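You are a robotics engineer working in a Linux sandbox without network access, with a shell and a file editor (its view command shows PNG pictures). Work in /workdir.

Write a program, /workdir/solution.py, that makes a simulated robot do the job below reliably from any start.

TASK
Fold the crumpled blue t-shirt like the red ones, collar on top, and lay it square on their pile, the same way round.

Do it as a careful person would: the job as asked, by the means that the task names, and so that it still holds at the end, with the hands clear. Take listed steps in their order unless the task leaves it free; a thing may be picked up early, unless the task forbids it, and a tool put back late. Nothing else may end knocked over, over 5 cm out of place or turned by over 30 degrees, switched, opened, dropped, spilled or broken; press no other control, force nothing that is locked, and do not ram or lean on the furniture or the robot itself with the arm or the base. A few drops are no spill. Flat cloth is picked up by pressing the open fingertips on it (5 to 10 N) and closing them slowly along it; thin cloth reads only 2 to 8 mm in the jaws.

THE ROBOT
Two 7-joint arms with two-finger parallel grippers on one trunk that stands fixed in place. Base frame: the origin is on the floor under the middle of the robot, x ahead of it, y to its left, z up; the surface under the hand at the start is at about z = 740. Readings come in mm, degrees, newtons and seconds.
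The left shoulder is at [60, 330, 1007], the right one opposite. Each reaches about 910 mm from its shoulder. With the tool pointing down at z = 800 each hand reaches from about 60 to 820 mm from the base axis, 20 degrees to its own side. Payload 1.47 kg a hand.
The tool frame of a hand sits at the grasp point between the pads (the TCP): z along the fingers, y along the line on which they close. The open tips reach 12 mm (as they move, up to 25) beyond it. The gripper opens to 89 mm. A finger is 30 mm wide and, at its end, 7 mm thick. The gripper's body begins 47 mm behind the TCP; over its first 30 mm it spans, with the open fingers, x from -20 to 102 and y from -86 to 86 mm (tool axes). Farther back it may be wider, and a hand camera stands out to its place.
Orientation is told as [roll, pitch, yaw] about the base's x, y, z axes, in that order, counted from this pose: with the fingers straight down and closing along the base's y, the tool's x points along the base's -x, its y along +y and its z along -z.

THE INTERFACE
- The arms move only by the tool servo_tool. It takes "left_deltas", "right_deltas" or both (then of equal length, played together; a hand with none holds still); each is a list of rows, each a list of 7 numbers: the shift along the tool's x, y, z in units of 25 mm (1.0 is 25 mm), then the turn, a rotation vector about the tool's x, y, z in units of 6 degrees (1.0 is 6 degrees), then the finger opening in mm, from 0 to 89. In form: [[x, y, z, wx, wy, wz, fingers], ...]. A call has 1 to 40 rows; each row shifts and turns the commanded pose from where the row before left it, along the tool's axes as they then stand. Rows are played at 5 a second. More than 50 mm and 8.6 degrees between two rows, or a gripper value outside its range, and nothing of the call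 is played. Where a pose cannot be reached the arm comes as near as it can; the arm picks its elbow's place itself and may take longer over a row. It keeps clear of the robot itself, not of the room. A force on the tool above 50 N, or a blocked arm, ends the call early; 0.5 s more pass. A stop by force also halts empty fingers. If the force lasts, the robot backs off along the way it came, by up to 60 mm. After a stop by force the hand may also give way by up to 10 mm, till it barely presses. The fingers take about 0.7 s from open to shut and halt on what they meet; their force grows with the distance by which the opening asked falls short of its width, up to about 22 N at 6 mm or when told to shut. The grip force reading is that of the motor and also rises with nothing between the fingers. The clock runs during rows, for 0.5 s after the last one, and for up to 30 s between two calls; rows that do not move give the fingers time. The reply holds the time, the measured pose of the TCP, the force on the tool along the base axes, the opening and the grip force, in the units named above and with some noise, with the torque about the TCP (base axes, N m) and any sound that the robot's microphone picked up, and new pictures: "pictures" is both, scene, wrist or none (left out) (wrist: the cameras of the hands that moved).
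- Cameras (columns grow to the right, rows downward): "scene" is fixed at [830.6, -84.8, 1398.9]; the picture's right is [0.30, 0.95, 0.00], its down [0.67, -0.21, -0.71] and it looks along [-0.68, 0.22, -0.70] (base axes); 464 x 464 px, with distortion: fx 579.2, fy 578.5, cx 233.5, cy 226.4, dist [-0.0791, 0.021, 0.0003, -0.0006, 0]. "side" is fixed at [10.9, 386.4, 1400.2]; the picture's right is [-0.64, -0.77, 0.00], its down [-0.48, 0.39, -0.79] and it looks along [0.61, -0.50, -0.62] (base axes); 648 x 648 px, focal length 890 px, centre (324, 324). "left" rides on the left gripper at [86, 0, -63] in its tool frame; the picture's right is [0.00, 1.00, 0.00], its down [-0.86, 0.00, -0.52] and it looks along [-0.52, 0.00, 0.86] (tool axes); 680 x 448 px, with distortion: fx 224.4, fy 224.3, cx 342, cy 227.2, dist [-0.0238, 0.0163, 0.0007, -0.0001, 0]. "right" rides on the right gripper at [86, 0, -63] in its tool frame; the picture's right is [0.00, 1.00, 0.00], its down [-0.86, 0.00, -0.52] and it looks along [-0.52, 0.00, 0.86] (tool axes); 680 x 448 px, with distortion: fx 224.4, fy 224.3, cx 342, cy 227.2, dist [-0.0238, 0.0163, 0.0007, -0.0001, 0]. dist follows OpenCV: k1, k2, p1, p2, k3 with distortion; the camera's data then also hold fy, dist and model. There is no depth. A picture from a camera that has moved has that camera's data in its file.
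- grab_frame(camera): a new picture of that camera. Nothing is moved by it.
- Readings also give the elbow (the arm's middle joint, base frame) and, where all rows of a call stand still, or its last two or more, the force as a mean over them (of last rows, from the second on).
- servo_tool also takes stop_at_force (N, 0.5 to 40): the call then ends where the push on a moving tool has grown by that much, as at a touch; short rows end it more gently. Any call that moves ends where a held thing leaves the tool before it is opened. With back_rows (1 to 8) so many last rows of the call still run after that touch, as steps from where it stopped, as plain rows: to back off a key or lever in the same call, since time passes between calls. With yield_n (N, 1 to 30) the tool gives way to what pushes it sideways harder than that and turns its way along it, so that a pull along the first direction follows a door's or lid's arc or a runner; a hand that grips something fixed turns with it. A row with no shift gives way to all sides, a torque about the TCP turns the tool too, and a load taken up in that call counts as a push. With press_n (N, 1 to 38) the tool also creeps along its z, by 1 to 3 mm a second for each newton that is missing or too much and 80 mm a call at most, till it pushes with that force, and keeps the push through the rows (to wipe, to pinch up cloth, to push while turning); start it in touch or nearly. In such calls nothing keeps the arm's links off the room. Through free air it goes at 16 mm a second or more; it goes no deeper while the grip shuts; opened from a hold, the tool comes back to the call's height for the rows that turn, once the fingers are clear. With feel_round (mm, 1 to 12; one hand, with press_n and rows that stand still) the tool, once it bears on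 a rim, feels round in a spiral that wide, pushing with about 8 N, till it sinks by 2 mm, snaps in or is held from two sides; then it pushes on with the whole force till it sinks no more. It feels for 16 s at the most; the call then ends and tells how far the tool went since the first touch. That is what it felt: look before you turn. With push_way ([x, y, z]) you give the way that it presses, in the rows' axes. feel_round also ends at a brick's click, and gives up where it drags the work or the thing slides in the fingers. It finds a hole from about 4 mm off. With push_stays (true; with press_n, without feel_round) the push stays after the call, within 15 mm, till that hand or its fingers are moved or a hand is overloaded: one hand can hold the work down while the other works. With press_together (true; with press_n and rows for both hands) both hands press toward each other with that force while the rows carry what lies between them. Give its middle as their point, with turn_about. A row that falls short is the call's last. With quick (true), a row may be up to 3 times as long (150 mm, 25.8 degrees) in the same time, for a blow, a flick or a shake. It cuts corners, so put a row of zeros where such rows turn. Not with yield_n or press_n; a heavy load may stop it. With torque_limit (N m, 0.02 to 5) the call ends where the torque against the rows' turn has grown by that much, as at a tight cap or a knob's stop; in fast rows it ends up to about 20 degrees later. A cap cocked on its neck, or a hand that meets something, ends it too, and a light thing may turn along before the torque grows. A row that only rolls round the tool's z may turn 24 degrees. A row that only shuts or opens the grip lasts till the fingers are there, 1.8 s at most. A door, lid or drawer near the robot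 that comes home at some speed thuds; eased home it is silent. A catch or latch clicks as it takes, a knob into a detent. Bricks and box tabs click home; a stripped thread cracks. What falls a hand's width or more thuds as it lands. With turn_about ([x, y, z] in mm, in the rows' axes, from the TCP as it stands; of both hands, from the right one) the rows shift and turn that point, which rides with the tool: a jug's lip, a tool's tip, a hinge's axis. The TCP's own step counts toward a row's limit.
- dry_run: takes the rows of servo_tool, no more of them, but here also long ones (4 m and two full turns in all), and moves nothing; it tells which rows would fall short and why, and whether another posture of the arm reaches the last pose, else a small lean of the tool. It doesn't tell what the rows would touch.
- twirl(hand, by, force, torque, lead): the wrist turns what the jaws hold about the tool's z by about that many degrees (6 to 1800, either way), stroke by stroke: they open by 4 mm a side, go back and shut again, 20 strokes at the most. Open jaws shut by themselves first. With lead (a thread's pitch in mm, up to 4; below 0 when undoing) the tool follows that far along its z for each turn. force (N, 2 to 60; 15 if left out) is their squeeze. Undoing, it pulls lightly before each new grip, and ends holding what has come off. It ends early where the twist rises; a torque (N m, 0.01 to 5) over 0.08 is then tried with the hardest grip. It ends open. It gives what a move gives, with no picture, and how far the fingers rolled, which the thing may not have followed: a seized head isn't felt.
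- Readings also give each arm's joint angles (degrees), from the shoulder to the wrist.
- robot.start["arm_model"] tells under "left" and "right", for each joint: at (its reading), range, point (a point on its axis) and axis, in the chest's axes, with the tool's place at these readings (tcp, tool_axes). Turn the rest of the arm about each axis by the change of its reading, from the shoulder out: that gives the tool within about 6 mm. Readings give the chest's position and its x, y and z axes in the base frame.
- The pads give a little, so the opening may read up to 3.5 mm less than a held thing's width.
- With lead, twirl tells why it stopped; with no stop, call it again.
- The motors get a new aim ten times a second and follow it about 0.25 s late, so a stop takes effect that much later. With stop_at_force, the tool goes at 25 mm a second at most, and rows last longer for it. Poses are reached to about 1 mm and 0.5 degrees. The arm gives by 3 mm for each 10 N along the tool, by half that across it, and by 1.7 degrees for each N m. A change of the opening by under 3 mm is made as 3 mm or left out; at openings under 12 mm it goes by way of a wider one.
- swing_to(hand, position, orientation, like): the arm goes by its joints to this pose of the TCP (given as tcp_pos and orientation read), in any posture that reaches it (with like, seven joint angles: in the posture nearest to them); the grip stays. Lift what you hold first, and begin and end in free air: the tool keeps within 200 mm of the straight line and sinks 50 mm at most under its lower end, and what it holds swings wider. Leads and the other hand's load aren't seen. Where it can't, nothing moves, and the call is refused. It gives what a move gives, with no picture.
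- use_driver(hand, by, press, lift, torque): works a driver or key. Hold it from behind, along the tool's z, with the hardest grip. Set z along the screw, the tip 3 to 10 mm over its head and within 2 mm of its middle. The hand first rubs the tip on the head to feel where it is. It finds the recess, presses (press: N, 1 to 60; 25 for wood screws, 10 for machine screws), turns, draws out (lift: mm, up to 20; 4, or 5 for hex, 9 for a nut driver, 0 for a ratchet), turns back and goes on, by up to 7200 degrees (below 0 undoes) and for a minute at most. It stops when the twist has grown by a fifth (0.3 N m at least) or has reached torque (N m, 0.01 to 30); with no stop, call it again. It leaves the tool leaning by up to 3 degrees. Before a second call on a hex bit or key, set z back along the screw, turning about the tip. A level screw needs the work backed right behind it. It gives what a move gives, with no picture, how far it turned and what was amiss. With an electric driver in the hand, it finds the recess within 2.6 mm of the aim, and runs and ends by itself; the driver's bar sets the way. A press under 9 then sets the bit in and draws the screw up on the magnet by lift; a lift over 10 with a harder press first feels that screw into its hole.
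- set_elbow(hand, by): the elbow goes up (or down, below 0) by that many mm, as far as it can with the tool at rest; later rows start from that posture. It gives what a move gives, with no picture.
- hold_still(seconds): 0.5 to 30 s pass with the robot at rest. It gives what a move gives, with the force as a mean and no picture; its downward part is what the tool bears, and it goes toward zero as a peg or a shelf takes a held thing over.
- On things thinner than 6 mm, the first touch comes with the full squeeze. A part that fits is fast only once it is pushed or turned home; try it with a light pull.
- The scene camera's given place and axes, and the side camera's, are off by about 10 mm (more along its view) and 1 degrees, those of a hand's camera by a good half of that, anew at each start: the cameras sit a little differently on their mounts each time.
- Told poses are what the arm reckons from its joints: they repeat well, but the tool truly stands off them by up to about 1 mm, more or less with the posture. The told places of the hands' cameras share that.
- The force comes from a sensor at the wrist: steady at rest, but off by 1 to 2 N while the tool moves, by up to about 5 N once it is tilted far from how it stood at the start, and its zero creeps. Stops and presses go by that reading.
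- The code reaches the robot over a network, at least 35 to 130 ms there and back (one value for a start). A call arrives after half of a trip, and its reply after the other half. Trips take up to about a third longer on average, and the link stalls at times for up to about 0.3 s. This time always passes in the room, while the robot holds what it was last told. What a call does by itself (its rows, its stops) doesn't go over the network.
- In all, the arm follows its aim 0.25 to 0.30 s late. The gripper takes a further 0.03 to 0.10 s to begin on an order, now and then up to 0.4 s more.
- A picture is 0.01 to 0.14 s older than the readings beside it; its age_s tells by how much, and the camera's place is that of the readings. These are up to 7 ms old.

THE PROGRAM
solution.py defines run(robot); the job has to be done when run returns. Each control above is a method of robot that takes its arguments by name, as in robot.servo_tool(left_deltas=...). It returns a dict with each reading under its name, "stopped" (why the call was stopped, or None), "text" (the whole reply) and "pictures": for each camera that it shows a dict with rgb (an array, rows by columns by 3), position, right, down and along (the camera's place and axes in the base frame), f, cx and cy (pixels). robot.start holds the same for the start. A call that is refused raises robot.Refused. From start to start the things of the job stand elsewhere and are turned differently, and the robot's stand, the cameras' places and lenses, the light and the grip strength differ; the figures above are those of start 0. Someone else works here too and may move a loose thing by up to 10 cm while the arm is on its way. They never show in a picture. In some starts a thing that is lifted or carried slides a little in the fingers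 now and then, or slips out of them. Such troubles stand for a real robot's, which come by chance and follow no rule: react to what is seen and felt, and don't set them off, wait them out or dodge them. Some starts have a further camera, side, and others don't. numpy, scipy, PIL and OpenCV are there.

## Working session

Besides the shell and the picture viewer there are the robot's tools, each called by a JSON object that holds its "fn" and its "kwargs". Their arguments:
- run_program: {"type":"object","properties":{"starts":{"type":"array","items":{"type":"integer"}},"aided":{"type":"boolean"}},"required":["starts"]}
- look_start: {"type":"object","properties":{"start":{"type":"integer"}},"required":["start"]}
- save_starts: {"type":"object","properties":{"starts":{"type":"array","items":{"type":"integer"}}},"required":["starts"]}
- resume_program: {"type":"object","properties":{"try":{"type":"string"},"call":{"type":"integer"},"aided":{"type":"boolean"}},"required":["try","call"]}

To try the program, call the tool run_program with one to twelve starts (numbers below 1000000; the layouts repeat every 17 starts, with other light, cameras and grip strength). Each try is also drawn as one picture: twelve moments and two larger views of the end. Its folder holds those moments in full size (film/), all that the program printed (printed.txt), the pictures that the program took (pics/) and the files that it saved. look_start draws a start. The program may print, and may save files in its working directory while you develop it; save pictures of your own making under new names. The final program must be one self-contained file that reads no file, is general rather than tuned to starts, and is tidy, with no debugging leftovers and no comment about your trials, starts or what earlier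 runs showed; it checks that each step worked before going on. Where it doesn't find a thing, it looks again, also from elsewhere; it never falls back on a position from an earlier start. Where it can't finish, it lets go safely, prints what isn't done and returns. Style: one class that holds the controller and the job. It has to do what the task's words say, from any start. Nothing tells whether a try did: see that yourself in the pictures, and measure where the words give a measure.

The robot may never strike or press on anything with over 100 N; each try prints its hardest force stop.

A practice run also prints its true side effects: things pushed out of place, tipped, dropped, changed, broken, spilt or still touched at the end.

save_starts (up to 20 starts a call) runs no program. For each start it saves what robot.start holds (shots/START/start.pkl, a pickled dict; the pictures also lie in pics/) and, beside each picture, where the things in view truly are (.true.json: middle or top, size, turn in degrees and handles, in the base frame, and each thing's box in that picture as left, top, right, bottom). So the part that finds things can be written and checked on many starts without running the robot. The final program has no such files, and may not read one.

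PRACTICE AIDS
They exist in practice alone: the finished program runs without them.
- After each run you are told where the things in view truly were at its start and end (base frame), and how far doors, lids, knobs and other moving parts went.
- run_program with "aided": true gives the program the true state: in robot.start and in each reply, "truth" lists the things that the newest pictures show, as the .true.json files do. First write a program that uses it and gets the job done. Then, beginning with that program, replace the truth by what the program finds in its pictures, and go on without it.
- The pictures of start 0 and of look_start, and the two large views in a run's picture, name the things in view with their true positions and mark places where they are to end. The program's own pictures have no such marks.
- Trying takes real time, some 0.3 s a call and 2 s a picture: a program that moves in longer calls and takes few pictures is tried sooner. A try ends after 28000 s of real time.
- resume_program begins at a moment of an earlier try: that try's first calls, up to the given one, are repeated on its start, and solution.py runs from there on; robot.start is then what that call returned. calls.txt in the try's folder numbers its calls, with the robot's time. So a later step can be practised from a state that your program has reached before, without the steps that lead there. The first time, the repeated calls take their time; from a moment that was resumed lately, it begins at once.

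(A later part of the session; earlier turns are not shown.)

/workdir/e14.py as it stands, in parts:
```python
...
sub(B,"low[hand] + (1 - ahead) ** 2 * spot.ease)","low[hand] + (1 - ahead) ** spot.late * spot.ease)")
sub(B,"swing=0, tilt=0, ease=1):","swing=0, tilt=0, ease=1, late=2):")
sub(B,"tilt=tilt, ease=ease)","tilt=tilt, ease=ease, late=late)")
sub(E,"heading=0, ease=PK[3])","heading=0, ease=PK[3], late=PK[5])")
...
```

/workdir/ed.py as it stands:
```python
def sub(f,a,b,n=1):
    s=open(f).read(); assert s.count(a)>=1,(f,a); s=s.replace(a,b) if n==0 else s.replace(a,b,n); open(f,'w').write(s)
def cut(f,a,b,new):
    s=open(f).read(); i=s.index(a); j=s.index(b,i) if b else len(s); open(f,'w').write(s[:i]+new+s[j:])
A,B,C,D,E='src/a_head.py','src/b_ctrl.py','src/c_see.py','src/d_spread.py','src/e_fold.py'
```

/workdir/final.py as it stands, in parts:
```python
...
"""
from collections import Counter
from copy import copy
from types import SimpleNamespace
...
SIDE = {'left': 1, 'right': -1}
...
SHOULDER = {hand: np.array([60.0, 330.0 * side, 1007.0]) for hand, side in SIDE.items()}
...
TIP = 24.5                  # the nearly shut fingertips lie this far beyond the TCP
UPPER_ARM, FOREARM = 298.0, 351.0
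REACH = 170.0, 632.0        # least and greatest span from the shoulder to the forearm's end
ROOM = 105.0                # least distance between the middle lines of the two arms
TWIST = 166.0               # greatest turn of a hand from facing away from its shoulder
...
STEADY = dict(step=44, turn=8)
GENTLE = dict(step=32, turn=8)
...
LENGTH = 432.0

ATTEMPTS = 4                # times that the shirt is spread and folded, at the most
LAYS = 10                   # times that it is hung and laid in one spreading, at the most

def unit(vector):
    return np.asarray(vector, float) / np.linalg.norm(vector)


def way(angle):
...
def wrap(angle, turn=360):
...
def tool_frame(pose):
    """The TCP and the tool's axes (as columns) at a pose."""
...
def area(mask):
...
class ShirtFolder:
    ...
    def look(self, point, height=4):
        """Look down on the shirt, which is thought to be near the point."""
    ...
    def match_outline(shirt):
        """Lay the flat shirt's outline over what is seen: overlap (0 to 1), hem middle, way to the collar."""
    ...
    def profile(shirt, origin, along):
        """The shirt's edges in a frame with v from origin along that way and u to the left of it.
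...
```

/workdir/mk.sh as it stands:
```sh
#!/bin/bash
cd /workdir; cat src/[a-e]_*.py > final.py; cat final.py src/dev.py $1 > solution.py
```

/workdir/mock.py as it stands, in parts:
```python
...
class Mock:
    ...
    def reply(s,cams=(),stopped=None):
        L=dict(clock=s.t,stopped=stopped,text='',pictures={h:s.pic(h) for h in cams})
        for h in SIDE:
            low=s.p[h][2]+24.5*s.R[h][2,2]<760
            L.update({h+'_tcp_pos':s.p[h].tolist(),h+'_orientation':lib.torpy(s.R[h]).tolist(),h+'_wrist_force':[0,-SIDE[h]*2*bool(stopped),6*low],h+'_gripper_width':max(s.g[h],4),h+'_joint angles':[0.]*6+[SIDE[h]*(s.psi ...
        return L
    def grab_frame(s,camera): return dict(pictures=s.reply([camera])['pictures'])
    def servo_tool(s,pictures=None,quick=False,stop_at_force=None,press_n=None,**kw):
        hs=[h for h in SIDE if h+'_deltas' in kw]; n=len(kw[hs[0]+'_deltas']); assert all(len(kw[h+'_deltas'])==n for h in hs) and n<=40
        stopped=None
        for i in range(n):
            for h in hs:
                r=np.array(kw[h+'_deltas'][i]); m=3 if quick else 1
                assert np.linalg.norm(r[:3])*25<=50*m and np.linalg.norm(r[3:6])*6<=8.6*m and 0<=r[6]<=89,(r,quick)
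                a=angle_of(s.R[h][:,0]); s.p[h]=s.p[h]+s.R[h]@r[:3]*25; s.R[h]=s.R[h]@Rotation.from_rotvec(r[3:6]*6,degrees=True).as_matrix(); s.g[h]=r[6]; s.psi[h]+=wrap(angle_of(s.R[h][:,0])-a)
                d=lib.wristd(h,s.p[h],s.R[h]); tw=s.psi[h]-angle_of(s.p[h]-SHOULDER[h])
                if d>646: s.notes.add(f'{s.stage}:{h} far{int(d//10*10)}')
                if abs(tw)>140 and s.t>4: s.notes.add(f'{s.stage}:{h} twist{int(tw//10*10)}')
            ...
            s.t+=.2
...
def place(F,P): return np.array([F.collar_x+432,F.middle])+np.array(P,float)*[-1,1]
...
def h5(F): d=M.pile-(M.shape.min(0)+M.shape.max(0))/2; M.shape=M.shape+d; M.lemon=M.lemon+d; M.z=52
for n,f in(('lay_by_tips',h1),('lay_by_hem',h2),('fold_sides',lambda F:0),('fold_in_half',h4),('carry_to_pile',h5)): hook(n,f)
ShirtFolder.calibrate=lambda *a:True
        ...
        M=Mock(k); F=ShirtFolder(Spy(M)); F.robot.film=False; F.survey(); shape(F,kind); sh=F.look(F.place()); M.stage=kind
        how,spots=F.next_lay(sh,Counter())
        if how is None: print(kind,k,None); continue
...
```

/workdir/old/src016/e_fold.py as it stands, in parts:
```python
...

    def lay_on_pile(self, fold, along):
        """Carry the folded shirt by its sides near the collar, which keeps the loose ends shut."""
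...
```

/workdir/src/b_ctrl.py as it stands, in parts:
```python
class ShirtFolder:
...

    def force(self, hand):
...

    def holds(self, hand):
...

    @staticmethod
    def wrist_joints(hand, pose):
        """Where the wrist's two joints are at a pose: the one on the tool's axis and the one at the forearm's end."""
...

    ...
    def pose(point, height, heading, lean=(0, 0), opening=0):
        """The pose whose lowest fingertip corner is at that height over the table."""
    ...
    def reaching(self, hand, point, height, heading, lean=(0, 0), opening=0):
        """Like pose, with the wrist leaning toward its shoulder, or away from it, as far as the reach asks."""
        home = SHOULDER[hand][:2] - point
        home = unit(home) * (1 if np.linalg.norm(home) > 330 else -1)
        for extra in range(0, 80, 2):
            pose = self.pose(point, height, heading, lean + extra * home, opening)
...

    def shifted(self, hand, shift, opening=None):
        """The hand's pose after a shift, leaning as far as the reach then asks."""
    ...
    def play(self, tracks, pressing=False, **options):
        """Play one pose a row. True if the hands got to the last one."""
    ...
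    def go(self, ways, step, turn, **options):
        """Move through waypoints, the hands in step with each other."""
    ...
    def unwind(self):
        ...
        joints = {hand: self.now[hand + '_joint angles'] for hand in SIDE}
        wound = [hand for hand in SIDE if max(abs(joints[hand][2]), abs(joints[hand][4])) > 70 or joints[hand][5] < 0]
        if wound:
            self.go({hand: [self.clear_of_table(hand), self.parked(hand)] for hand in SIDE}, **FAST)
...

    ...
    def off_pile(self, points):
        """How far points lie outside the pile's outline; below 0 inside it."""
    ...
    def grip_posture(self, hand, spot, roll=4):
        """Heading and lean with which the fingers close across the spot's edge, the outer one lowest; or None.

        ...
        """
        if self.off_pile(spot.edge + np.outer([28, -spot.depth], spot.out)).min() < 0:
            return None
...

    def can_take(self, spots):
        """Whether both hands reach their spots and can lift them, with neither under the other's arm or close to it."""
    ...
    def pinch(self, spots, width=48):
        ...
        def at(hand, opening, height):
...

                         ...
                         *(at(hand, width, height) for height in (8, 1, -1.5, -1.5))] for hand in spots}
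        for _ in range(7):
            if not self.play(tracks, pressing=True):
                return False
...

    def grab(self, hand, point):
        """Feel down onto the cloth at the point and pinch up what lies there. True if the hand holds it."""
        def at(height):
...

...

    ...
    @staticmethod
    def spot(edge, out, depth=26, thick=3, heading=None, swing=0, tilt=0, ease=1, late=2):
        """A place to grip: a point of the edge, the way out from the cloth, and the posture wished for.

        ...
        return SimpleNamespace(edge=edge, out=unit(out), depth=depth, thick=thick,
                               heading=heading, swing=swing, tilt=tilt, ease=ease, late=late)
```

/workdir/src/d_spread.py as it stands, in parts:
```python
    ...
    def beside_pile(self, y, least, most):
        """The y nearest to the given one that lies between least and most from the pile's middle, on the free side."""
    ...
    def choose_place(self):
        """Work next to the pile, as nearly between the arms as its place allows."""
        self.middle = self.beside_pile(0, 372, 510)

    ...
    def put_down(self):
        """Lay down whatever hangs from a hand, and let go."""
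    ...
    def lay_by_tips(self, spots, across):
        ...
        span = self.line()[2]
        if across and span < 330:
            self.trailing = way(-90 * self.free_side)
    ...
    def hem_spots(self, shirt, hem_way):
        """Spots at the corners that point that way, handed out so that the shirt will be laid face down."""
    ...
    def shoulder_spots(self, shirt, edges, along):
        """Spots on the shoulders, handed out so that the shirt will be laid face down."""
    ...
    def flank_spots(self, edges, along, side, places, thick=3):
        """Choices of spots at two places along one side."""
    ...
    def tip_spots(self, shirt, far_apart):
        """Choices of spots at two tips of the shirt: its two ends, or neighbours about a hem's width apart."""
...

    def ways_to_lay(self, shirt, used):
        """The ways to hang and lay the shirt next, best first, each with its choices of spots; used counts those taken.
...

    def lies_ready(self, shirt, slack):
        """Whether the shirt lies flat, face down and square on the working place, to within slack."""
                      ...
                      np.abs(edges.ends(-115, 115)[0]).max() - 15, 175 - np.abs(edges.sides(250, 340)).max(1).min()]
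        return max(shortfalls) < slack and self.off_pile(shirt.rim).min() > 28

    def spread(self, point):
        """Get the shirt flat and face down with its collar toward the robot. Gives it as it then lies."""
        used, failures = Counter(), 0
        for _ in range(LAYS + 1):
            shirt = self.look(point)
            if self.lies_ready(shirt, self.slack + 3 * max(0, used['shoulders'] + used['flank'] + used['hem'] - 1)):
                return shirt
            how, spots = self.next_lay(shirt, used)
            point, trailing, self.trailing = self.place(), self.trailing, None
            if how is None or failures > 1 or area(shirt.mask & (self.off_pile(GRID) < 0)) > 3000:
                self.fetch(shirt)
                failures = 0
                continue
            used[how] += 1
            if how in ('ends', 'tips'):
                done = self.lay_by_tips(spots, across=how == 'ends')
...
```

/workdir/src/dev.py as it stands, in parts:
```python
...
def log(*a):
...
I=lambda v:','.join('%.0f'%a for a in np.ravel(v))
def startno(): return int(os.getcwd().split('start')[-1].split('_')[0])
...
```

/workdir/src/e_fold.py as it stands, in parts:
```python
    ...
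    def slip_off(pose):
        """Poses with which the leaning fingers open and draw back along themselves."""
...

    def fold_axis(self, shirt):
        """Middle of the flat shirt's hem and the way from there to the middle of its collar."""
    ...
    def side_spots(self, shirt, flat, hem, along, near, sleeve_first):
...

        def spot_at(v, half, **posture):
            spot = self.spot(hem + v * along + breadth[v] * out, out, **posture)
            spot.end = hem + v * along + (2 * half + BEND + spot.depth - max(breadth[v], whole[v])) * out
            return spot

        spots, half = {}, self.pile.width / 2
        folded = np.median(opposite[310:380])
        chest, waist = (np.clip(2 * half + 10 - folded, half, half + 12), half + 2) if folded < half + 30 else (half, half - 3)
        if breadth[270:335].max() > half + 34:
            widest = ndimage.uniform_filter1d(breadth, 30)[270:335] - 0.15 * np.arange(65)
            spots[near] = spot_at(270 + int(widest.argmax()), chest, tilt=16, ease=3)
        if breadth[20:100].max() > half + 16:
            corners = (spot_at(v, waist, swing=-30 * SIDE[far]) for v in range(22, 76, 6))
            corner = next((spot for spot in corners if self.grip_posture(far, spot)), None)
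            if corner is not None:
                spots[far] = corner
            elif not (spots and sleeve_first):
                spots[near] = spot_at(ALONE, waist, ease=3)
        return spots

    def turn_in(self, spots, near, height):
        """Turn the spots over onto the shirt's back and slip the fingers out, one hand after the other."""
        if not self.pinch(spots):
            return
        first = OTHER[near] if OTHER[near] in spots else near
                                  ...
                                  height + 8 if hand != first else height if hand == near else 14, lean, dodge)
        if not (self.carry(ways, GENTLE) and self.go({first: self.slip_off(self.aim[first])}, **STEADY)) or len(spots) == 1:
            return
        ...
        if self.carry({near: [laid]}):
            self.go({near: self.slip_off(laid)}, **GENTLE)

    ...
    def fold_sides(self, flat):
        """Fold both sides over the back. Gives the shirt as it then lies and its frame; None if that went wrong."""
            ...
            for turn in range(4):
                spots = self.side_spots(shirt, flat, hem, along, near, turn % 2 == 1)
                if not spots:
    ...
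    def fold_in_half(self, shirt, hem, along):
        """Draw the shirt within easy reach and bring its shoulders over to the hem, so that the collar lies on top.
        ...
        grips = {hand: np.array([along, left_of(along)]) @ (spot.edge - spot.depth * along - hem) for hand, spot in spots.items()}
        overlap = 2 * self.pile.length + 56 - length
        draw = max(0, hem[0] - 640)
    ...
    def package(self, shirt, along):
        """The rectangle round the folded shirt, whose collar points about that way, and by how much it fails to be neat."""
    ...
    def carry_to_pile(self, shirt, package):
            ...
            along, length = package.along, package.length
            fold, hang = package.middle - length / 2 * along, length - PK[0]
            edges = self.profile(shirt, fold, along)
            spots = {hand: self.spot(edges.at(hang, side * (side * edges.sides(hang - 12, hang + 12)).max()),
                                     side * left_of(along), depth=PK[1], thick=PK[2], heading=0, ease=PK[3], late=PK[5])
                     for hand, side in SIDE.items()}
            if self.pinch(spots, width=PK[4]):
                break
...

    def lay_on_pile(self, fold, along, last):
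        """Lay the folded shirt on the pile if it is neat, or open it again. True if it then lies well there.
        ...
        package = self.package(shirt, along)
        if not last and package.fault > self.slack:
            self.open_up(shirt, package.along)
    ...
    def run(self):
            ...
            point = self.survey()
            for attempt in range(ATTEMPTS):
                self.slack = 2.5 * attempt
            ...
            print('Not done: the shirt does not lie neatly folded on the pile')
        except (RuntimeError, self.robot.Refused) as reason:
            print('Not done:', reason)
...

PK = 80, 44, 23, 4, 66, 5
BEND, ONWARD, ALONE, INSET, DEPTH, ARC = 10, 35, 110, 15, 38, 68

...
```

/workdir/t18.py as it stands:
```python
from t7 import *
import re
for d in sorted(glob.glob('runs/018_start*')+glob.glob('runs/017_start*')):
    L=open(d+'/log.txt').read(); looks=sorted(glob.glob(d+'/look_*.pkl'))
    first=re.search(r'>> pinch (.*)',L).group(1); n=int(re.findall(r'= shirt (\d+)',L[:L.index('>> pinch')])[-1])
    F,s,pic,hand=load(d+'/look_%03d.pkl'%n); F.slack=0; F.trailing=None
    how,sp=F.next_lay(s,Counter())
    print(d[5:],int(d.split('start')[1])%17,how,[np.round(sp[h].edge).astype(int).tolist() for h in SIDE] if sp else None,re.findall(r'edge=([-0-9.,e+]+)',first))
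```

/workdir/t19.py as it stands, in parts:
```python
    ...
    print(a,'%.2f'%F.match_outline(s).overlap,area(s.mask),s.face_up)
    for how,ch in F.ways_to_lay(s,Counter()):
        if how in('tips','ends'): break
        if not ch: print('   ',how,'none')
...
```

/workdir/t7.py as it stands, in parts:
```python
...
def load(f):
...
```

```bash
cd /workdir; python3 - <<'EOF'
import re,glob,numpy as np,collections
rows=[]
for f in sorted(glob.glob('/workdir/runs/01[6789]_start*/log.txt')+glob.glob('/workdir/runs/020_start*/log.txt')):
    prev=None;t0=0
    for l in open(f):
        m=re.match(r'(\d+) t=([\d.]+) re=\d+ n(\d+) ',l)
        if not m: continue
        H={h:(np.array(p.split(','),float),np.array(o.split(','),float),np.array(F.split(','),float),float(w)) for h,p,o,F,w in re.findall(r'([lr]) ([-\d,]+) o([-\d,]+) F([-\d,]+) w([\d.]+)\|',l)}
        t=float(m[2])
        if m[3]=='6' and prev and set(prev)==set(H) and all(v[3]>40 and v[3]<70 and v[0][2]<790 for v in prev.values()) and all(v[0][2]<790 for v in H.values()):
            for h in H:
                stop=('passed its limit' in l) and (('(left' in l)==(h=='l'))
                rows.append((f.split('/')[3],m[1],h,prev[h][2][2],np.hypot(*prev[h][2][:2]),prev[h][3],stop,H[h][2][2],H[h][3],t-t0,'passed its' in l))
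        prev=H;t0=t
c=collections.Counter((int(r[3]),r[6]) for r in rows)
print('prepush: n/stops',[(k,c[k,False]+c[k,True],c[k,True]) for k in range(0,13)])
for r in rows:
    if r[6]: print(r[:9])
ok=[r for r in rows if not r[10]]
for lo,hi in((40,51),(51,57),(57,70)):
    s=[r for r in ok if lo<=r[5]<hi]; print(lo,hi,len(s),'endF',np.percentile([r[7] for r in s],[5,50,95,100]),'miss',[(r[3],r[8]) for r in s if r[8]<1.8])
for p in range(2,10):
    s=[r for r in ok if int(r[3])==p and r[5]<51]
    if s: print(p,len(s),'w',np.percentile([r[8] for r in s],[5,25,50]).round(1),'slow',np.mean([r[9]>5 for r in s]).round(2))
EOF
```

```text
prepush: n/stops [(0, 0, 0), (1, 2, 0), (2, 8, 0), (3, 168, 0), (4, 347, 2), (5, 136, 1), (6, 72, 1), (7, 22, 1), (8, 24, 2), (9, 4, 0), (10, 2, 0), (11, 2, 1), (12, 2, 1)]
('017_start410', '29', 'r', np.float64(11.0), np.float64(5.0), 48.8, True, np.float64(3.0), 39.2)
('017_start414', '91', 'r', np.float64(13.0), np.float64(5.830951894845301), 48.8, True, np.float64(2.0), 50.3)
('017_start414', '99', 'r', np.float64(19.0), np.float64(8.54400374531753), 50.3, True, np.float64(2.0), 49.6)
('017_start414', '106', 'r', np.float64(12.0), np.float64(5.385164807134504), 49.6, True, np.float64(5.0), 51.7)
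('017_start414', '113', 'r', np.float64(14.0), np.float64(6.708203932499369), 49.6, True, np.float64(4.0), 43.5)
('018_start512', '56', 'l', np.float64(4.0), np.float64(1.4142135623730951), 55.2, True, np.float64(5.0), 27.6)
('020_start614', '78', 'r', np.float64(7.0), np.float64(2.23606797749979), 55.3, True, np.float64(3.0), 48.8)
('020_start614', '86', 'r', np.float64(8.0), np.float64(2.0), 55.3, True, np.float64(4.0), 12.1)
('020_start619', '79', 'r', np.float64(6.0), np.float64(2.0), 55.2, True, np.float64(3.0), 46.3)
('020_start621', '30', 'l', np.float64(5.0), np.float64(1.0), 48.4, True, np.float64(3.0), 11.2)
('020_start627', '110', 'l', np.float64(4.0), np.float64(1.0), 48.8, True, np.float64(1.0), 26.0)
('020_start628', '48', 'r', np.float64(8.0), np.float64(3.605551275463989), 49.1, True, np.float64(4.0), 42.3)
40 51 510 endF [ 3.  6. 10. 17.] miss [(np.float64(6.0), 1.3), (np.float64(1.0), 0.0), (np.float64(4.0), 1.7), (np.float64(6.0), 1.2), (np.float64(12.0), 1.5), (np.float64(11.0), 1.5), (np.float64(4.0), 0.0)]
51 57 222 endF [ 6.  8. 12. 17.] miss []
57 70 36 endF [ 9.75 11.   14.25 15.  ] miss []
2 4 w [3.2 3.2 3.6] slow 0.75
3 113 w [2.6 3.3 3.6] slow 0.92
4 211 w [2.7 3.2 3.7] slow 0.88
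5 88 w [2.3 2.8 3.3] slow 0.9
6 52 w [2.2 3.2 3.6] slow 0.88
7 15 w [2.  3.2 4. ] slow 0.8
8 17 w [2.4 3.2 3.5] slow 0.82
9 4 w [3.2 3.8 4. ] slow 0.5
```

```bash
cd /workdir; grep -B1 -A0 'lies_ready True' runs/018_start514/log.txt >/dev/null; n=$(grep -B6 'lies_ready True' runs/018_start514/log.txt | grep -oP '= shirt \K\d+' | head -1); cp runs/018_start514/look_0$n.png runs/020_start614/look_999.png; python3 z.py 6 260 250 020 613:34 613:47 620:136 620:146 614:999 614:48 616:48 619:45 620:47 628:44 615:26 632:25; rm runs/020_start614/look_999.png; grep -h '  J grab' runs/020_start*/log.txt | awk '{split($4,a,","); split($6,b,","); print int(a[3]/15)*15; print int(b[3]/15)*15}' | sort -n | uniq -c | tr '\n' ' '; grep '  J' runs/020_start620/log.txt | sed -n 3,12p
```

```text
      1 -150       2 -120       1 -105       1 -90       6 -45      21 -30      28 -15     162 0      41 15      33 30      29 45       8 60       1 75       2 120   J grab_frame 14 22,-17,-3,102,-5,82,19 | 7,-25,6,131,2,74,12
  J grab_frame 24 25,-11,4,96,-6,83,29 | 36,-26,-18,131,-8,74,22
  J grab_frame 34 23,-10,6,95,-6,83,29 | 40,-27,-22,131,-10,74,23
  J grab_frame 47 18,-11,10,96,-5,82,28 | 16,-25,-2,131,-1,73,15
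  J grab_frame 61 -51,-32,55,97,25,88,5 | 22,-25,-6,131,-3,74,17
  J swing_to 70 -74,-26,40,126,17,75,-42 | 14,-25,0,132,0,73,14
  J grab_frame 72 -64,-44,55,95,37,95,-4 | 14,-25,0,132,0,73,14
  J swing_to 80 -19,-20,-6,127,-2,73,-24 | 41,60,-2,73,-22,-5,23
  J swing_to 81 -19,-20,-6,127,-2,72,-24 | 14,-25,0,132,0,73,14
  J grab_frame 83 -6,-15,29,98,2,83,24 | 14,-25,0,132,0,73,14
```

View /workdir/v/m.png

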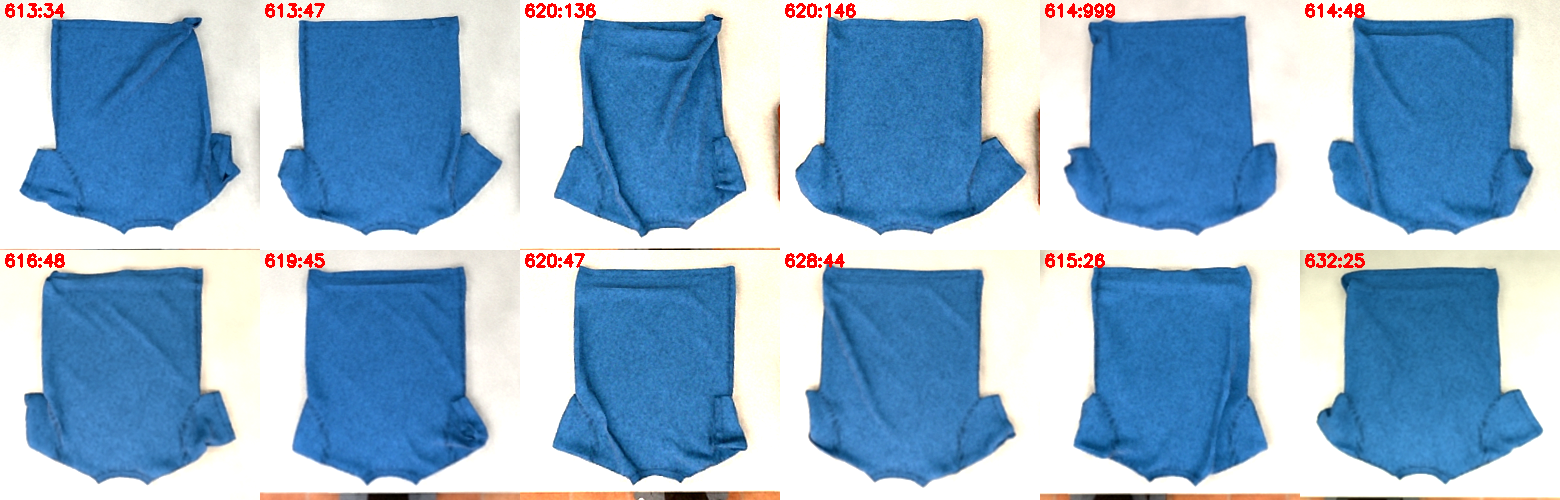

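```bash
cd /workdir && cat > e15.py <<'EOF'
from ed import *
sub(A,"ROOM = 105.0 ","ROOM = 72.0  ")
sub(A,"from collections import Counter\n","")
cut(A,"ATTEMPTS = 4","\n\ndef unit",'''PATIENCE = 600.0            # seconds after which a folded shirt is not opened again
TIME_LIMIT = 900.0          # seconds after which the shirt is not spread again
''')
cut(B,"        home = SHOULDER[hand][:2] - point\n","        for extra in range(0, 80, 2):",'''        span = np.linalg.norm(self.wrist_joints(hand, self.pose(point, height, heading, lean))[1] - SHOULDER[hand])
        home = unit(SHOULDER[hand][:2] - point) * np.sign(span - np.mean(REACH))
''')
cut(B,"        wound = [hand for hand in SIDE if max(abs(joints","        if wound:",'''        wound = [hand for hand, angles in joints.items() if not (-70 < angles[2] < 35 and abs(angles[4]) < 70 and angles[5] > 0)]
''')
sub(B,"np.outer([28, -spot.depth], spot.out)","np.outer([74 - spot.depth, -spot.depth], spot.out)")
cut(B,"        for _ in range(7):\n            if not self.play(tracks, pressing=True):","    def grab(",'''        for _ in range(10):
            if not self.play(tracks, pressing=True):
                return False
            pushes = {hand: self.force(hand)[2] - idle[hand] for hand in spots}
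            if all(2.8 < push < 6.3 for push in pushes.values()):
                break
            for hand, push in pushes.items():
                low[hand] += np.clip(0.25 * (push - 4.4), -0.9, 1.5) * (not 2.8 < push < 6.3)
            tracks = {hand: [at(hand, width, low[hand])] for hand in spots}
        if max(pushes.values()) > 9:
            return False

        def rise(spot, opening):
            reach = FINGER_ARC * ((width - 30) ** 2 - max(opening - 30, 0) ** 2)
            return max(reach, spot.ease * (1 - opening / width) ** 3)

        openings = np.r_[np.linspace(width, 13, round(width / 8)), 0, 0]
        tracks = {hand: [np.r_[at(hand, ahead, low[hand] + rise(spot, ahead))[:6], opening]
                         for opening, ahead in zip(openings, np.r_[openings[1:], 0])] for hand, spot in spots.items()}
        return self.play(tracks, pressing=True) and all(self.holds(hand) for hand in spots)

''')
sub(A,"UPPER_ARM, FOREARM","FINGER_ARC = 0.003          # they fall short of that by this times (opening - 30) squared\nUPPER_ARM, FOREARM")
sub(B,"swing=0, tilt=0, ease=1, late=2):","swing=0, tilt=0, ease=1):")
sub(B,"tilt=tilt, ease=ease, late=late)","tilt=tilt, ease=ease)")
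sub(E,"heading=0, ease=PK[3], late=PK[5])","heading=0, ease=5)")
sub(E,"depth=PK[1], thick=PK[2]","depth=44, thick=23")
sub(E,"width=PK[4]","width=66")
sub(E,"length - PK[0]","min(length - 76, LENGTH - 69 - length)")
sub(E,"PK = 80, 44, 23, 4, 66, 5\n","")
sub(E,"BEND, ONWARD, ALONE, INSET, DEPTH, ARC = 10, 35, 110, 15, 38, 68","BEND, ONWARD, ALONE, INSET, DEPTH, ARC = 4, 35, 24, 15, 38, 68\nVMAX, FIRST = 35, 0")
sub(E,"2 * self.pile.length + 56 - length","2 * self.pile.length + 62 - length")
sub(D,"self.beside_pile(0, 372, 510)","self.beside_pile(0, 382, 510)")
sub(D,"if across and span < 330:","if across and 230 < span < 330:")
cut(D,"    def ways_to_lay(","    def lies_ready(",'''    def ways_to_lay(self, shirt):
        """The ways to hang and lay the shirt next, each with its rank (lowest first), its name and its choices of spots.

        Hanging frees the edge opposite to the hands. So a shirt that lies open but not
        flat is taken by its shoulders, its hem and its better side in turn, one that is
        folded lengthwise by a long side, and any other by its tips.
        """
        fit = self.match_outline(shirt)
        centre, size, turn = cv2.minAreaRect(shirt.rim.astype(np.float32))
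        bundle = area(shirt.mask) < 60000
        yield 1.5, 'ends' if bundle else 'tips', self.tip_spots(shirt, bundle)
        yield 9, 'ends' if bundle else 'tips', self.tip_spots(shirt, not bundle)
        if fit.overlap > 0.7:
            edges = self.profile(shirt, fit.hem, fit.along)
            breadths = np.abs(edges.sides(0, 340))
            better = 2 * (breadths[:, 30:200].min(1) + 0.3 * breadths[:, 200:].mean(1)).argmax() - 1
            sleeves_out = breadths[:, 250:].max(1).min() > 170
            yield 0 if fit.along[0] < -0.7 else 0.15, 'shoulders', self.shoulder_spots(shirt, edges, fit.along)
            yield 0.1, 'hem', self.hem_spots(shirt, -fit.along)
            if fit.overlap > 0.85:
                yield from ((1.2, 'flank', self.flank_spots(edges, fit.along, side, (25, 320))) for side in (better, -better))
            else:
                yield 0.2 if sleeves_out else -0.5, 'flank', self.flank_spots(edges, fit.along, better, (25, 320))
        elif self.trailing is not None:
            yield 0, 'trailing corners', self.hem_spots(shirt, self.trailing)
        if fit.overlap <= 0.7 and 395 < max(size) < 460 and min(size) < 310 and area(shirt.mask) > max(58000, 0.66 * np.prod(size)):
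            along = way(180 + wrap(turn + 90 * (size[1] > size[0]), 180))
            edges = self.profile(shirt, centre - along * max(size) / 2, along)
            for side in (1, -1)[::1 if centre[1] > 0 else -1]:
                yield 0.6, 'fold', self.flank_spots(edges, along, side, (45, 360), thick=6)

    def next_lay(self, shirt, lays):
        """The best way to lay the shirt that the hands can take, and its spots. Ways that were taken lately rank worse."""
        for _, how, choices in sorted(self.ways_to_lay(shirt), key=lambda each: each[0] + lays[-3:].count(each[1])):
            for spots in choices:
                if unit(spots['left'].edge - spots['right'].edge)[1] > -0.6 and self.can_take(spots):
                    return how, spots
        return None, None

''')
sub(D,"self.off_pile(shirt.rim).min() > 28","self.off_pile(shirt.rim).min() > 35")
cut(D,'        """Get the shirt flat and face down',"            point, trailing, self.trailing",'''        """Get the shirt flat and face down with its collar toward the robot. Gives it as it then lies.

        The last lay is one by the shoulders if it can be, since that leaves no pleats.
        """
        lays, failures = [], 0
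        while self.now['clock'] < TIME_LIMIT:
            shirt = self.look(point)
            how, spots = self.next_lay(shirt, lays)
            slack = self.slack + 3 * max(0, lays.count('shoulders') - 1)
            if (how != 'shoulders' or 'shoulders' in lays[-3:]) and self.lies_ready(shirt, slack):
                return shirt
''')
sub(D,"            used[how] += 1\n","            lays.append(how)\n")
cut(E,"        def spot_at(v, half, **posture):","    def turn_in(",'''        def spot_at(v, half, **posture):
            edge = hem + v * along + breadth[v] * out
            spot = self.spot(edge, out, depth=np.clip(78 - self.off_pile(edge), 26, 40), **posture)
            spot.end = hem + v * along + (2 * half + BEND + spot.depth - max(breadth[v], whole[v])) * out
            return spot

        def widest(first, last):
            return first + int((ndimage.uniform_filter1d(breadth, 30)[first:last] - 0.15 * np.arange(last - first)).argmax())

        spots, half = {}, self.pile.width / 2
        folded = np.median(opposite[310:380])
        chest, waist = (np.clip(2 * half + 6 - folded, half, half + 12), half + 2) if folded < half + 30 else (half, half - 1)
        if breadth[270:335].max() > half + 34:
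            spots[near] = spot_at(widest(270, 335), chest, tilt=16, ease=3)
        if breadth[20:100].max() > half + 14:
            corners = (spot_at(v, waist, swing=-30 * SIDE[far]) for v in range(22, VMAX, 6))
            corner = next((spot for spot in corners if self.grip_posture(far, spot)), None) if spots else None
            if corner is not None:
                spots[far] = corner
            elif not (spots and sleeve_first):
                spots[near] = spot_at(widest(ALONE, 100), waist, ease=2)
        return spots

''')
sub(E,"near, turn % 2 == 1)","near, turn % 2 == FIRST)")
cut(E,"            for attempt in range(ATTEMPTS):","        except (RuntimeError",'''            while True:
                strip = self.fold_sides(self.spread(point))
                folded = strip and self.fold_in_half(*strip)
                if folded and self.lay_on_pile(*folded):
                    return
                self.put_down()
                point, self.slack = self.place(), self.slack + 2.5
''')
sub(E,"def lay_on_pile(self, fold, along, last):","def lay_on_pile(self, fold, along):")
sub(E,"if not last and package.fault > self.slack:","if package.fault > self.slack and self.now['clock'] < PATIENCE:")
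sub('mock.py',"F.next_lay(sh,Counter())","F.next_lay(sh,[])")
sub('mock.py',"for n,f in(('lay_by_tips',h1),","for n,f in(('lay_by_tips',h1),('lay_by_edge',h2),")
sub('t18.py',"Counter()","[]"); sub('t12.py',"Counter()","[]")
sub('t19.py',"for how,ch in F.ways_to_lay(s,Counter()):\n        if how in('tips','ends'): break","for _,how,ch in F.ways_to_lay(s):\n        if how in('tips','ends'): continue")
EOF
python3 e15.py; cat > v1.py <<'EOF'
LIMIT=290
if startno()>0 and (startno()//17)%2==1: VMAX,FIRST,ALONE=47,1,40
def after(F):
    log('END',F.robot.moved['clock'])
EOF
cat > ov.sh <<'EOF'
#!/bin/bash
cd /workdir; for d in runs/$1_start*; do s=${d##*start}; echo -n "$s L$((s%17)) v$(((s/17)%2)): "; grep -E '^>> (lay_|fold_sides|fetch|trail|push|open)|= package|lies_on_pile|Trace|END|ENOUGH|= shirt|lies_ready|fold_in_half|next_lay|!!|passed its limit|blocked' $d/log.txt | sed -E 's/  = shirt ([0-9]+).*/\1/; s/  = next_lay \[([a-zA-Z ]+) .*/\1/; s/>> lay_by.*/L/; s/  = lies_ready False//; s/  = lies_ready True/READY/; s/>> (fold_sides|fetch|trail|push_pile|open_up|lay_on_pile).*/\U\1/; s/  = package .*length=([0-9.]+) width=([0-9.]+) fault=([-0-9.inf]+).*/[\1x\2 f\3]/; s/  = fold_in_half \[.*/HALF/; s/^([0-9]+) t=.*passed its limit.*/!F\1/; s/^([0-9]+) t=.*blocked.*/!B\1/; s/^([0-9]+) t=.*!!.*/!S\1/; s/  = //' | tr '\n' ' ' | sed 's/  */ /g'; echo; done
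EOF
chmod +x ov.sh; ./mk.sh v1.py; python3 mock.py 0 1 2 3 4 5 7 8 9 11 14 15 16; cat > t21.py <<'EOF'
from t19 import *
for a in sys.argv[2:]:
    st,c=a.split(':'); F,s,pic,hand=load('runs/%s_start%s/look_%03d.pkl'%(sys.argv[1],st,int(c))); F.slack=0; F.trailing=way(-90*F.free_side) if int(c)<20 else None
    print(a,'%.2f'%F.match_outline(s).overlap,F.next_lay(s,[])[0],end=' | ')
EOF
python3 t21.py 020 613:13 614:16 616:15 619:13 620:14 621:15 623:13 626:14 628:14 627:14 615:15 632:14 621:26 621:43 626:36 626:48 626:59 615:135 613:23 614:26 620:104 620:114 620:124 615:26 632:25 623:34 621:98 627:27 614:48 628:44 623:135 623:147
```

```text
 (most recent call last):
  File "<string>", line 1297, in run
  File "<string>", line 1192, in run
  File "<string>", line 877, in spread
  File "<string>", line 482, in look
  File "<string>", line 471, in picture_of
  File "<string>", line 240, in unwind
  File "<string>", line 1226, in f
AttributeError: 'Mock' object has no attribute 'swing_to'

0 4 [] {}
 (most recent call last):
  File "<string>", line 1297, in run
  File "<string>", line 1192, in run
  File "<string>", line 877, in spread
  File "<string>", line 482, in look
  File "<string>", line 471, in picture_of
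  File "<string>", line 240, in unwind
  File "<string>", line 1226, in f
AttributeError: 'Mock' object has no attribute 'swing_to'

1 4 [] {}
 (most recent call last):
  File "<string>", line 1297, in run
  File "<string>", line 1192, in run
  File "<string>", line 877, in spread
  File "<string>", line 482, in look
  File "<string>", line 471, in picture_of
  File "<string>", line 240, in unwind
  File "<string>", line 1226, in f
AttributeError: 'Mock' object has no attribute 'swing_to'

2 4 [] {}
 (most recent call last):
  File "<string>", line 1297, in run
  File "<string>", line 1192, in run
  File "<string>", line 877, in spread
  File "<string>", line 482, in look
  File "<string>", line 471, in picture_of
  File "<string>", line 240, in unwind
  File "<string>", line 1226, in f
AttributeError: 'Mock' object has no attribute 'swing_to'

3 4 [] {}
 (most recent call last):
  File "<string>", line 1297, in run
  File "<string>", line 1192, in run
  File "<string>", line 877, in spread
  File "<string>", line 482, in look
  File "<string>", line 471, in picture_of
  File "<string>", line 240, in unwind
  File "<string>", line 1226, in f
AttributeError: 'Mock' object has no attribute 'swing_to'

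4 4 [] {}
 (most recent call last):
  File "<string>", line 1297, in run
  File "<string>", line 1192, in run
  File "<string>", line 877, in spread
  File "<string>", line 482, in look
  File "<string>", line 471, in picture_of
  File "<string>", line 240, in unwind
  File "<string>", line 1226, in f
AttributeError: 'Mock' object has no attribute 'swing_to'

5 4 [] {}
 (most recent call last):
  File "<string>", line 1297, in run
  File "<string>", line 1192, in run
  File "<string>", line 877, in spread
  File "<string>", line 482, in look
  File "<string>", line 471, in picture_of
  File "<string>", line 240, in unwind
  File "<string>", line 1226, in f
AttributeError: 'Mock' object has no attribute 'swing_to'

7 4 [] {}
 (most recent call last):
  File "<string>", line 1297, in run
  File "<string>", line 1192, in run
  File "<string>", line 877, in spread
  File "<string>", line 482, in look
  File "<string>", line 471, in picture_of
  File "<string>", line 240, in unwind
  File "<string>", line 1226, in f
AttributeError: 'Mock' object has no attribute 'swing_to'

8 4 [] {}
 (most recent call last):
  File "<string>", line 1297, in run
  File "<string>", line 1190, in run
  File "<string>", line 1280, in survey
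  File "<string>", line 596, in survey
  File "<string>", line 610, in find_pile
  File "<string>", line 471, in picture_of
  File "<string>", line 240, in unwind
  File "<string>", line 1226, in f
AttributeError: 'Mock' object has no attribute 'swing_to'

9 3 [] {}
 (most recent call last):
  File "<string>", line 1297, in run
  File "<string>", line 1192, in run
  File "<string>", line 877, in spread
  File "<string>", line 482, in look
  File "<string>", line 471, in picture_of
  File "<string>", line 240, in unwind
  File "<string>", line 1226, in f
AttributeError: 'Mock' object has no attribute 'swing_to'

11 4 [] {}
 (most recent call last):
  File "<string>", line 1297, in run
  File "<string>", line 1192, in run
  File "<string>", line 877, in spread
  File "<string>", line 482, in look
  File "<string>", line 471, in picture_of
  File "<string>", line 240, in unwind
  File "<string>", line 1226, in f
AttributeError: 'Mock' object has no attribute 'swing_to'

14 4 [] {}
 (most recent call last):
  File "<string>", line 1297, in run
  File "<string>", line 1192, in run
  File "<string>", line 877, in spread
  File "<string>", line 482, in look
  File "<string>", line 471, in picture_of
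  File "<string>", line 240, in unwind
  File "<string>", line 1226, in f
AttributeError: 'Mock' object has no attribute 'swing_to'

15 4 [] {}
 (most recent call last):
  File "<string>", line 1297, in run
  File "<string>", line 1192, in run
  File "<string>", line 877, in spread
  File "<string>", line 482, in look
  File "<string>", line 471, in picture_of
  File "<string>", line 240, in unwind
  File "<string>", line 1226, in f
AttributeError: 'Mock' object has no attribute 'swing_to'

16 4 [] {}
613:13 0.56 trailing corners | 614:16 0.51 trailing corners | 616:15 0.52 trailing corners | 619:13 0.54 trailing corners | 620:14 0.55 trailing corners | 621:15 0.55 trailing corners | 623:13 0.55 trailing corners | 626:14 0.54 trailing corners | 628:14 0.49 trailing corners | 627:14 0.53 trailing corners | 615:15 0.56 trailing corners | 632:14 0.54 trailing corners | 621:26 0.82 hem | 621:43 0.93 hem | 626:36 0.87 shoulders | 626:48 0.92 hem | 626:59 0.92 hem | 615:135 0.90 hem | 613:23 0.90 hem | 614:26 0.78 flank | 620:104 0.43 fold | 620:114 0.75 flank | 620:124 0.90 hem | 615:26 0.90 shoulders | 632:25 0.93 shoulders | 623:34 0.93 shoulders | 621:98 0.92 shoulders | 627:27 0.88 shoulders | 614:48 0.92 shoulders | 628:44 0.93 shoulders | 623:135 0.75 flank | 623:147 0.85 hem | 
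```

```bash
cd /workdir && sed -i "s/\[0.\]\*6+\[SIDE/[0.]*5+[70.]+[SIDE/" mock.py && python3 mock.py 0 1 2 3 4 5 7 8 9 11 14 15 16 2>&1 | cut -c1-330 | head -30; python3 t18.py | awk '{print $3}' | sort | uniq -c; rm -rf old/src021; cp -r src old/src021; python3 -c "
for s in range(714,748): print(s,s%17,(s//17)%2,end=' | ')"
```

```text
0 136 ['fold_in_half:right twist-150', 'turn_in:right lean>50'] {'lay_by_tips': 59, 'lay_by_hem': 51, 'carry_to_pile': 59}
1 137 ['fold_in_half:right twist-150', 'turn_in:right lean>50'] {'lay_by_tips': 52, 'lay_by_hem': 37, 'turn_in': 65, 'carry_to_pile': 59}
2 136 ['fold_in_half:right twist-150'] {'lay_by_tips': 55, 'lay_by_hem': 50, 'carry_to_pile': 59}
3 161 ['after lay_by_edge:left twist140', 'fold_in_half:left twist140', 'fold_in_half:left twist150', 'lay_by_edge:left lean>50', 'lay_by_edge:left twist140'] {'lay_by_tips': 4, 'turn_in': 46, 'after turn_in': 37, 'carry_to_pile': 59}
4 137 ['fold_in_half:left twist140', 'fold_in_half:right twist-150'] {'lay_by_tips': 57, 'lay_by_hem': 50, 'carry_to_pile': 53}
5 141 ['after lay_by_edge:right twist-150', 'fold_in_half:right twist-150', 'fold_in_half:right twist-160', 'lay_by_edge:right twist-150', 'turn_in:left far640', 'turn_in:right far650'] {'lay_by_tips': 58, 'lay_by_hem': 51, 'carry_to_pile': 59}
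7 137 ['fold_in_half:left twist140', 'fold_in_half:right twist-150'] {'lay_by_tips': 59, 'lay_by_hem': 47, 'carry_to_pile': 59}
8 141 ['after lay_by_edge:right twist-150', 'fold_in_half:right twist-150', 'fold_in_half:right twist-160', 'lay_by_edge:right twist-150', 'turn_in:right far640', 'turn_in:right far650'] {'lay_by_tips': 58, 'lay_by_hem': 48, 'carry_to_pile': 59}
 (most recent call last):
  File "<string>", line 1297, in run
  File "<string>", line 1190, in run
  File "<string>", line 1280, in survey
  File "<string>", line 596, in survey
  File "<string>", line 610, in find_pile
  File "<string>", line 471, in picture_of
  File "<string>", line 240, in unwind
  File "<string>", line 1226, in f
AttributeError: 'Mock' object has no attribute 'swing_to'

9 3 [] {}
11 146 ['fold_in_half:left twist140', 'fold_in_half:right twist-150', 'lay_by_edge:left lean>50', 'lay_by_edge:right lean>50'] {'lay_by_tips': 42, 'turn_in': 48, 'after turn_in': 40, 'carry_to_pile': 59}
14 137 ['after carry_to_pile:left lean>50', 'carry_to_pile:left lean>50', 'fold_in_half:left twist140', 'fold_in_half:right twist-150'] {'lay_by_tips': 52, 'lay_by_hem': 37, 'turn_in': 69, 'carry_to_pile': 59}
15 136 ['fold_in_half:right twist-150', 'turn_in:right lean>50'] {'lay_by_tips': 59, 'lay_by_hem': 50, 'carry_to_pile': 59}
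16 137 ['fold_in_half:left twist140', 'fold_in_half:right twist-150'] {'lay_by_tips': 50, 'lay_by_hem': 51, 'carry_to_pile': 49}
     24 ends
714 0 0 | 715 1 0 | 716 2 0 | 717 3 0 | 718 4 0 | 719 5 0 | 720 6 0 | 721 7 0 | 722 8 0 | 723 9 0 | 724 10 0 | 725 11 0 | 726 12 0 | 727 13 0 | 728 14 0 | 729 15 0 | 730 16 0 | 731 0 1 | 732 1 1 | 733 2 1 | 734 3 1 | 735 4 1 | 736 5 1 | 737 6 1 | 738 7 1 | 739 8 1 | 740 9 1 | 741 10 1 | 742 11 1 | 743 12 1 | 744 13 1 | 745 14 1 | 746 15 1 | 747 16 1 | 
```

```bash
cd /workdir && python3 - <<'EOF'
from ed import *
sub('mock.py',"    def grab_frame(s,camera)","    def swing_to(s,hand,position,orientation,like): s.p[hand]=np.array(position); s.R[hand]=lib.rpy(*orientation); s.psi[hand]=0; return s.reply()\n    def grab_frame(s,camera)")
sub('mock.py',"                if d>646: s.notes","                if d>646 and os.environ.get('R'): print(s.stage,h,i,n,round(d),I(s.p[h]),I(np.degrees(np.arcsin(-s.R[h][:2,2]))),s.g[h])\n                if d>646: s.notes")
EOF
R=1 python3 mock.py 5 8 9 | cut -c1-300; grep '>> pinch' /tmp/mock_start0/log.txt | cut -c1-200
```

```text
turn_in right 4 5 652 390,196,850 -15,34 26.0
turn_in left 3 4 649 703,150,856 -0,-35 26.0
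5 141 ['after lay_by_edge:right twist-150', 'fold_in_half:right twist-150', 'fold_in_half:right twist-160', 'lay_by_edge:right twist-150', 'turn_in:left far640', 'turn_in:right far650'] {'lay_by_tips': 58, 'lay_by_hem': 51, 'carry_to_pile': 59}
turn_in right 3 5 648 399,190,831 -15,34 26.0
turn_in right 4 5 655 396,197,850 -15,34 26.0
8 141 ['after lay_by_edge:right twist-150', 'fold_in_half:right twist-150', 'fold_in_half:right twist-160', 'lay_by_edge:right twist-150', 'turn_in:right far640', 'turn_in:right far650'] {'lay_by_tips': 58, 'lay_by_hem': 48, 'carry_to_pile': 59}
9 142 ['after lay_by_edge:right twist-150', 'fold_in_half:right twist-150', 'fold_in_half:right twist-160', 'lay_by_edge:right lean>50', 'lay_by_edge:right twist-150'] {'lay_by_tips': 53, 'lay_by_hem': 26, 'turn_in': 59, 'after turn_in': 54, 'carry_to_pile': 59}
>> pinch [l:(edge=527,306 out=-0.324,0.946) r:(edge=682,97.7 out=0.782,-0.624)] 
>> pinch [l:(edge=708,160 out=0.707,-0.707) r:(edge=405,107 out=-0.707,-0.707) 54] 
>> pinch [l:(edge=379,362 out=-1,-0.00263) r:(edge=380,112 out=-1,-0.00263)] 
>> pinch [r:(edge=468,9.9 out=0.000918,-1 end=467,248) l:(edge=763,79.2 out=0.000918,-1 end=762,181)] 
>> pinch [l:(edge=463,465 out=-0.000918,1 end=463,241)] 
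>> pinch [l:(edge=760,394 out=-0.000918,1 end=760,300)] 
>> pinch [l:(edge=360,314 out=-1,0.00264) r:(edge=359,161 out=-1,0.00264) 55] 
>> pinch [l:(edge=603,329 out=-3.2e-17,1) r:(edge=603,146 out=3.2e-17,-1)] w:66
```

```bash
cd /workdir && python3 - <<'EOF'
from ed import *
cut(E,"    @staticmethod\n    def slip_off","    def fold_axis",'''    def slip_off(self, hand):
        """Open the leaning fingers and draw them back along themselves. True if done."""
        back = -tool_frame(self.aim[hand])[1][:, 2]
        return self.go({hand: [self.shifted(hand, off * back + [0, 0, up], 26)
                               for off, up in ((2, 4), (6, 6), (35, 6), (60, 25))]}, **STEADY)

''')
sub(E,"self.go({first: self.slip_off(self.aim[first])}, **STEADY))","self.slip_off(first))")
sub(E,"            self.go({near: self.slip_off(laid)}, **GENTLE)","            self.slip_off(near)")
EOF
./mk.sh v1.py; R=1 python3 mock.py 3 5 8 11 | cut -c1-300; rm -rf old/src021; cp -r src old/src021
```

```text
3 161 ['after lay_by_edge:left twist140', 'fold_in_half:left twist140', 'fold_in_half:left twist150', 'lay_by_edge:left lean>50', 'lay_by_edge:left twist140'] {'lay_by_tips': 4, 'turn_in': 46, 'after turn_in': 37, 'carry_to_pile': 59}
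5 141 ['after lay_by_edge:right twist-150', 'fold_in_half:right twist-150', 'fold_in_half:right twist-160', 'lay_by_edge:right twist-150'] {'lay_by_tips': 58, 'lay_by_hem': 51, 'carry_to_pile': 59}
8 141 ['after lay_by_edge:right twist-150', 'fold_in_half:right twist-150', 'fold_in_half:right twist-160', 'lay_by_edge:right twist-150'] {'lay_by_tips': 58, 'lay_by_hem': 48, 'carry_to_pile': 59}
11 146 ['fold_in_half:left twist140', 'fold_in_half:right twist-150', 'lay_by_edge:left lean>50', 'lay_by_edge:right lean>50'] {'lay_by_tips': 42, 'turn_in': 48, 'after turn_in': 40, 'carry_to_pile': 59}
```

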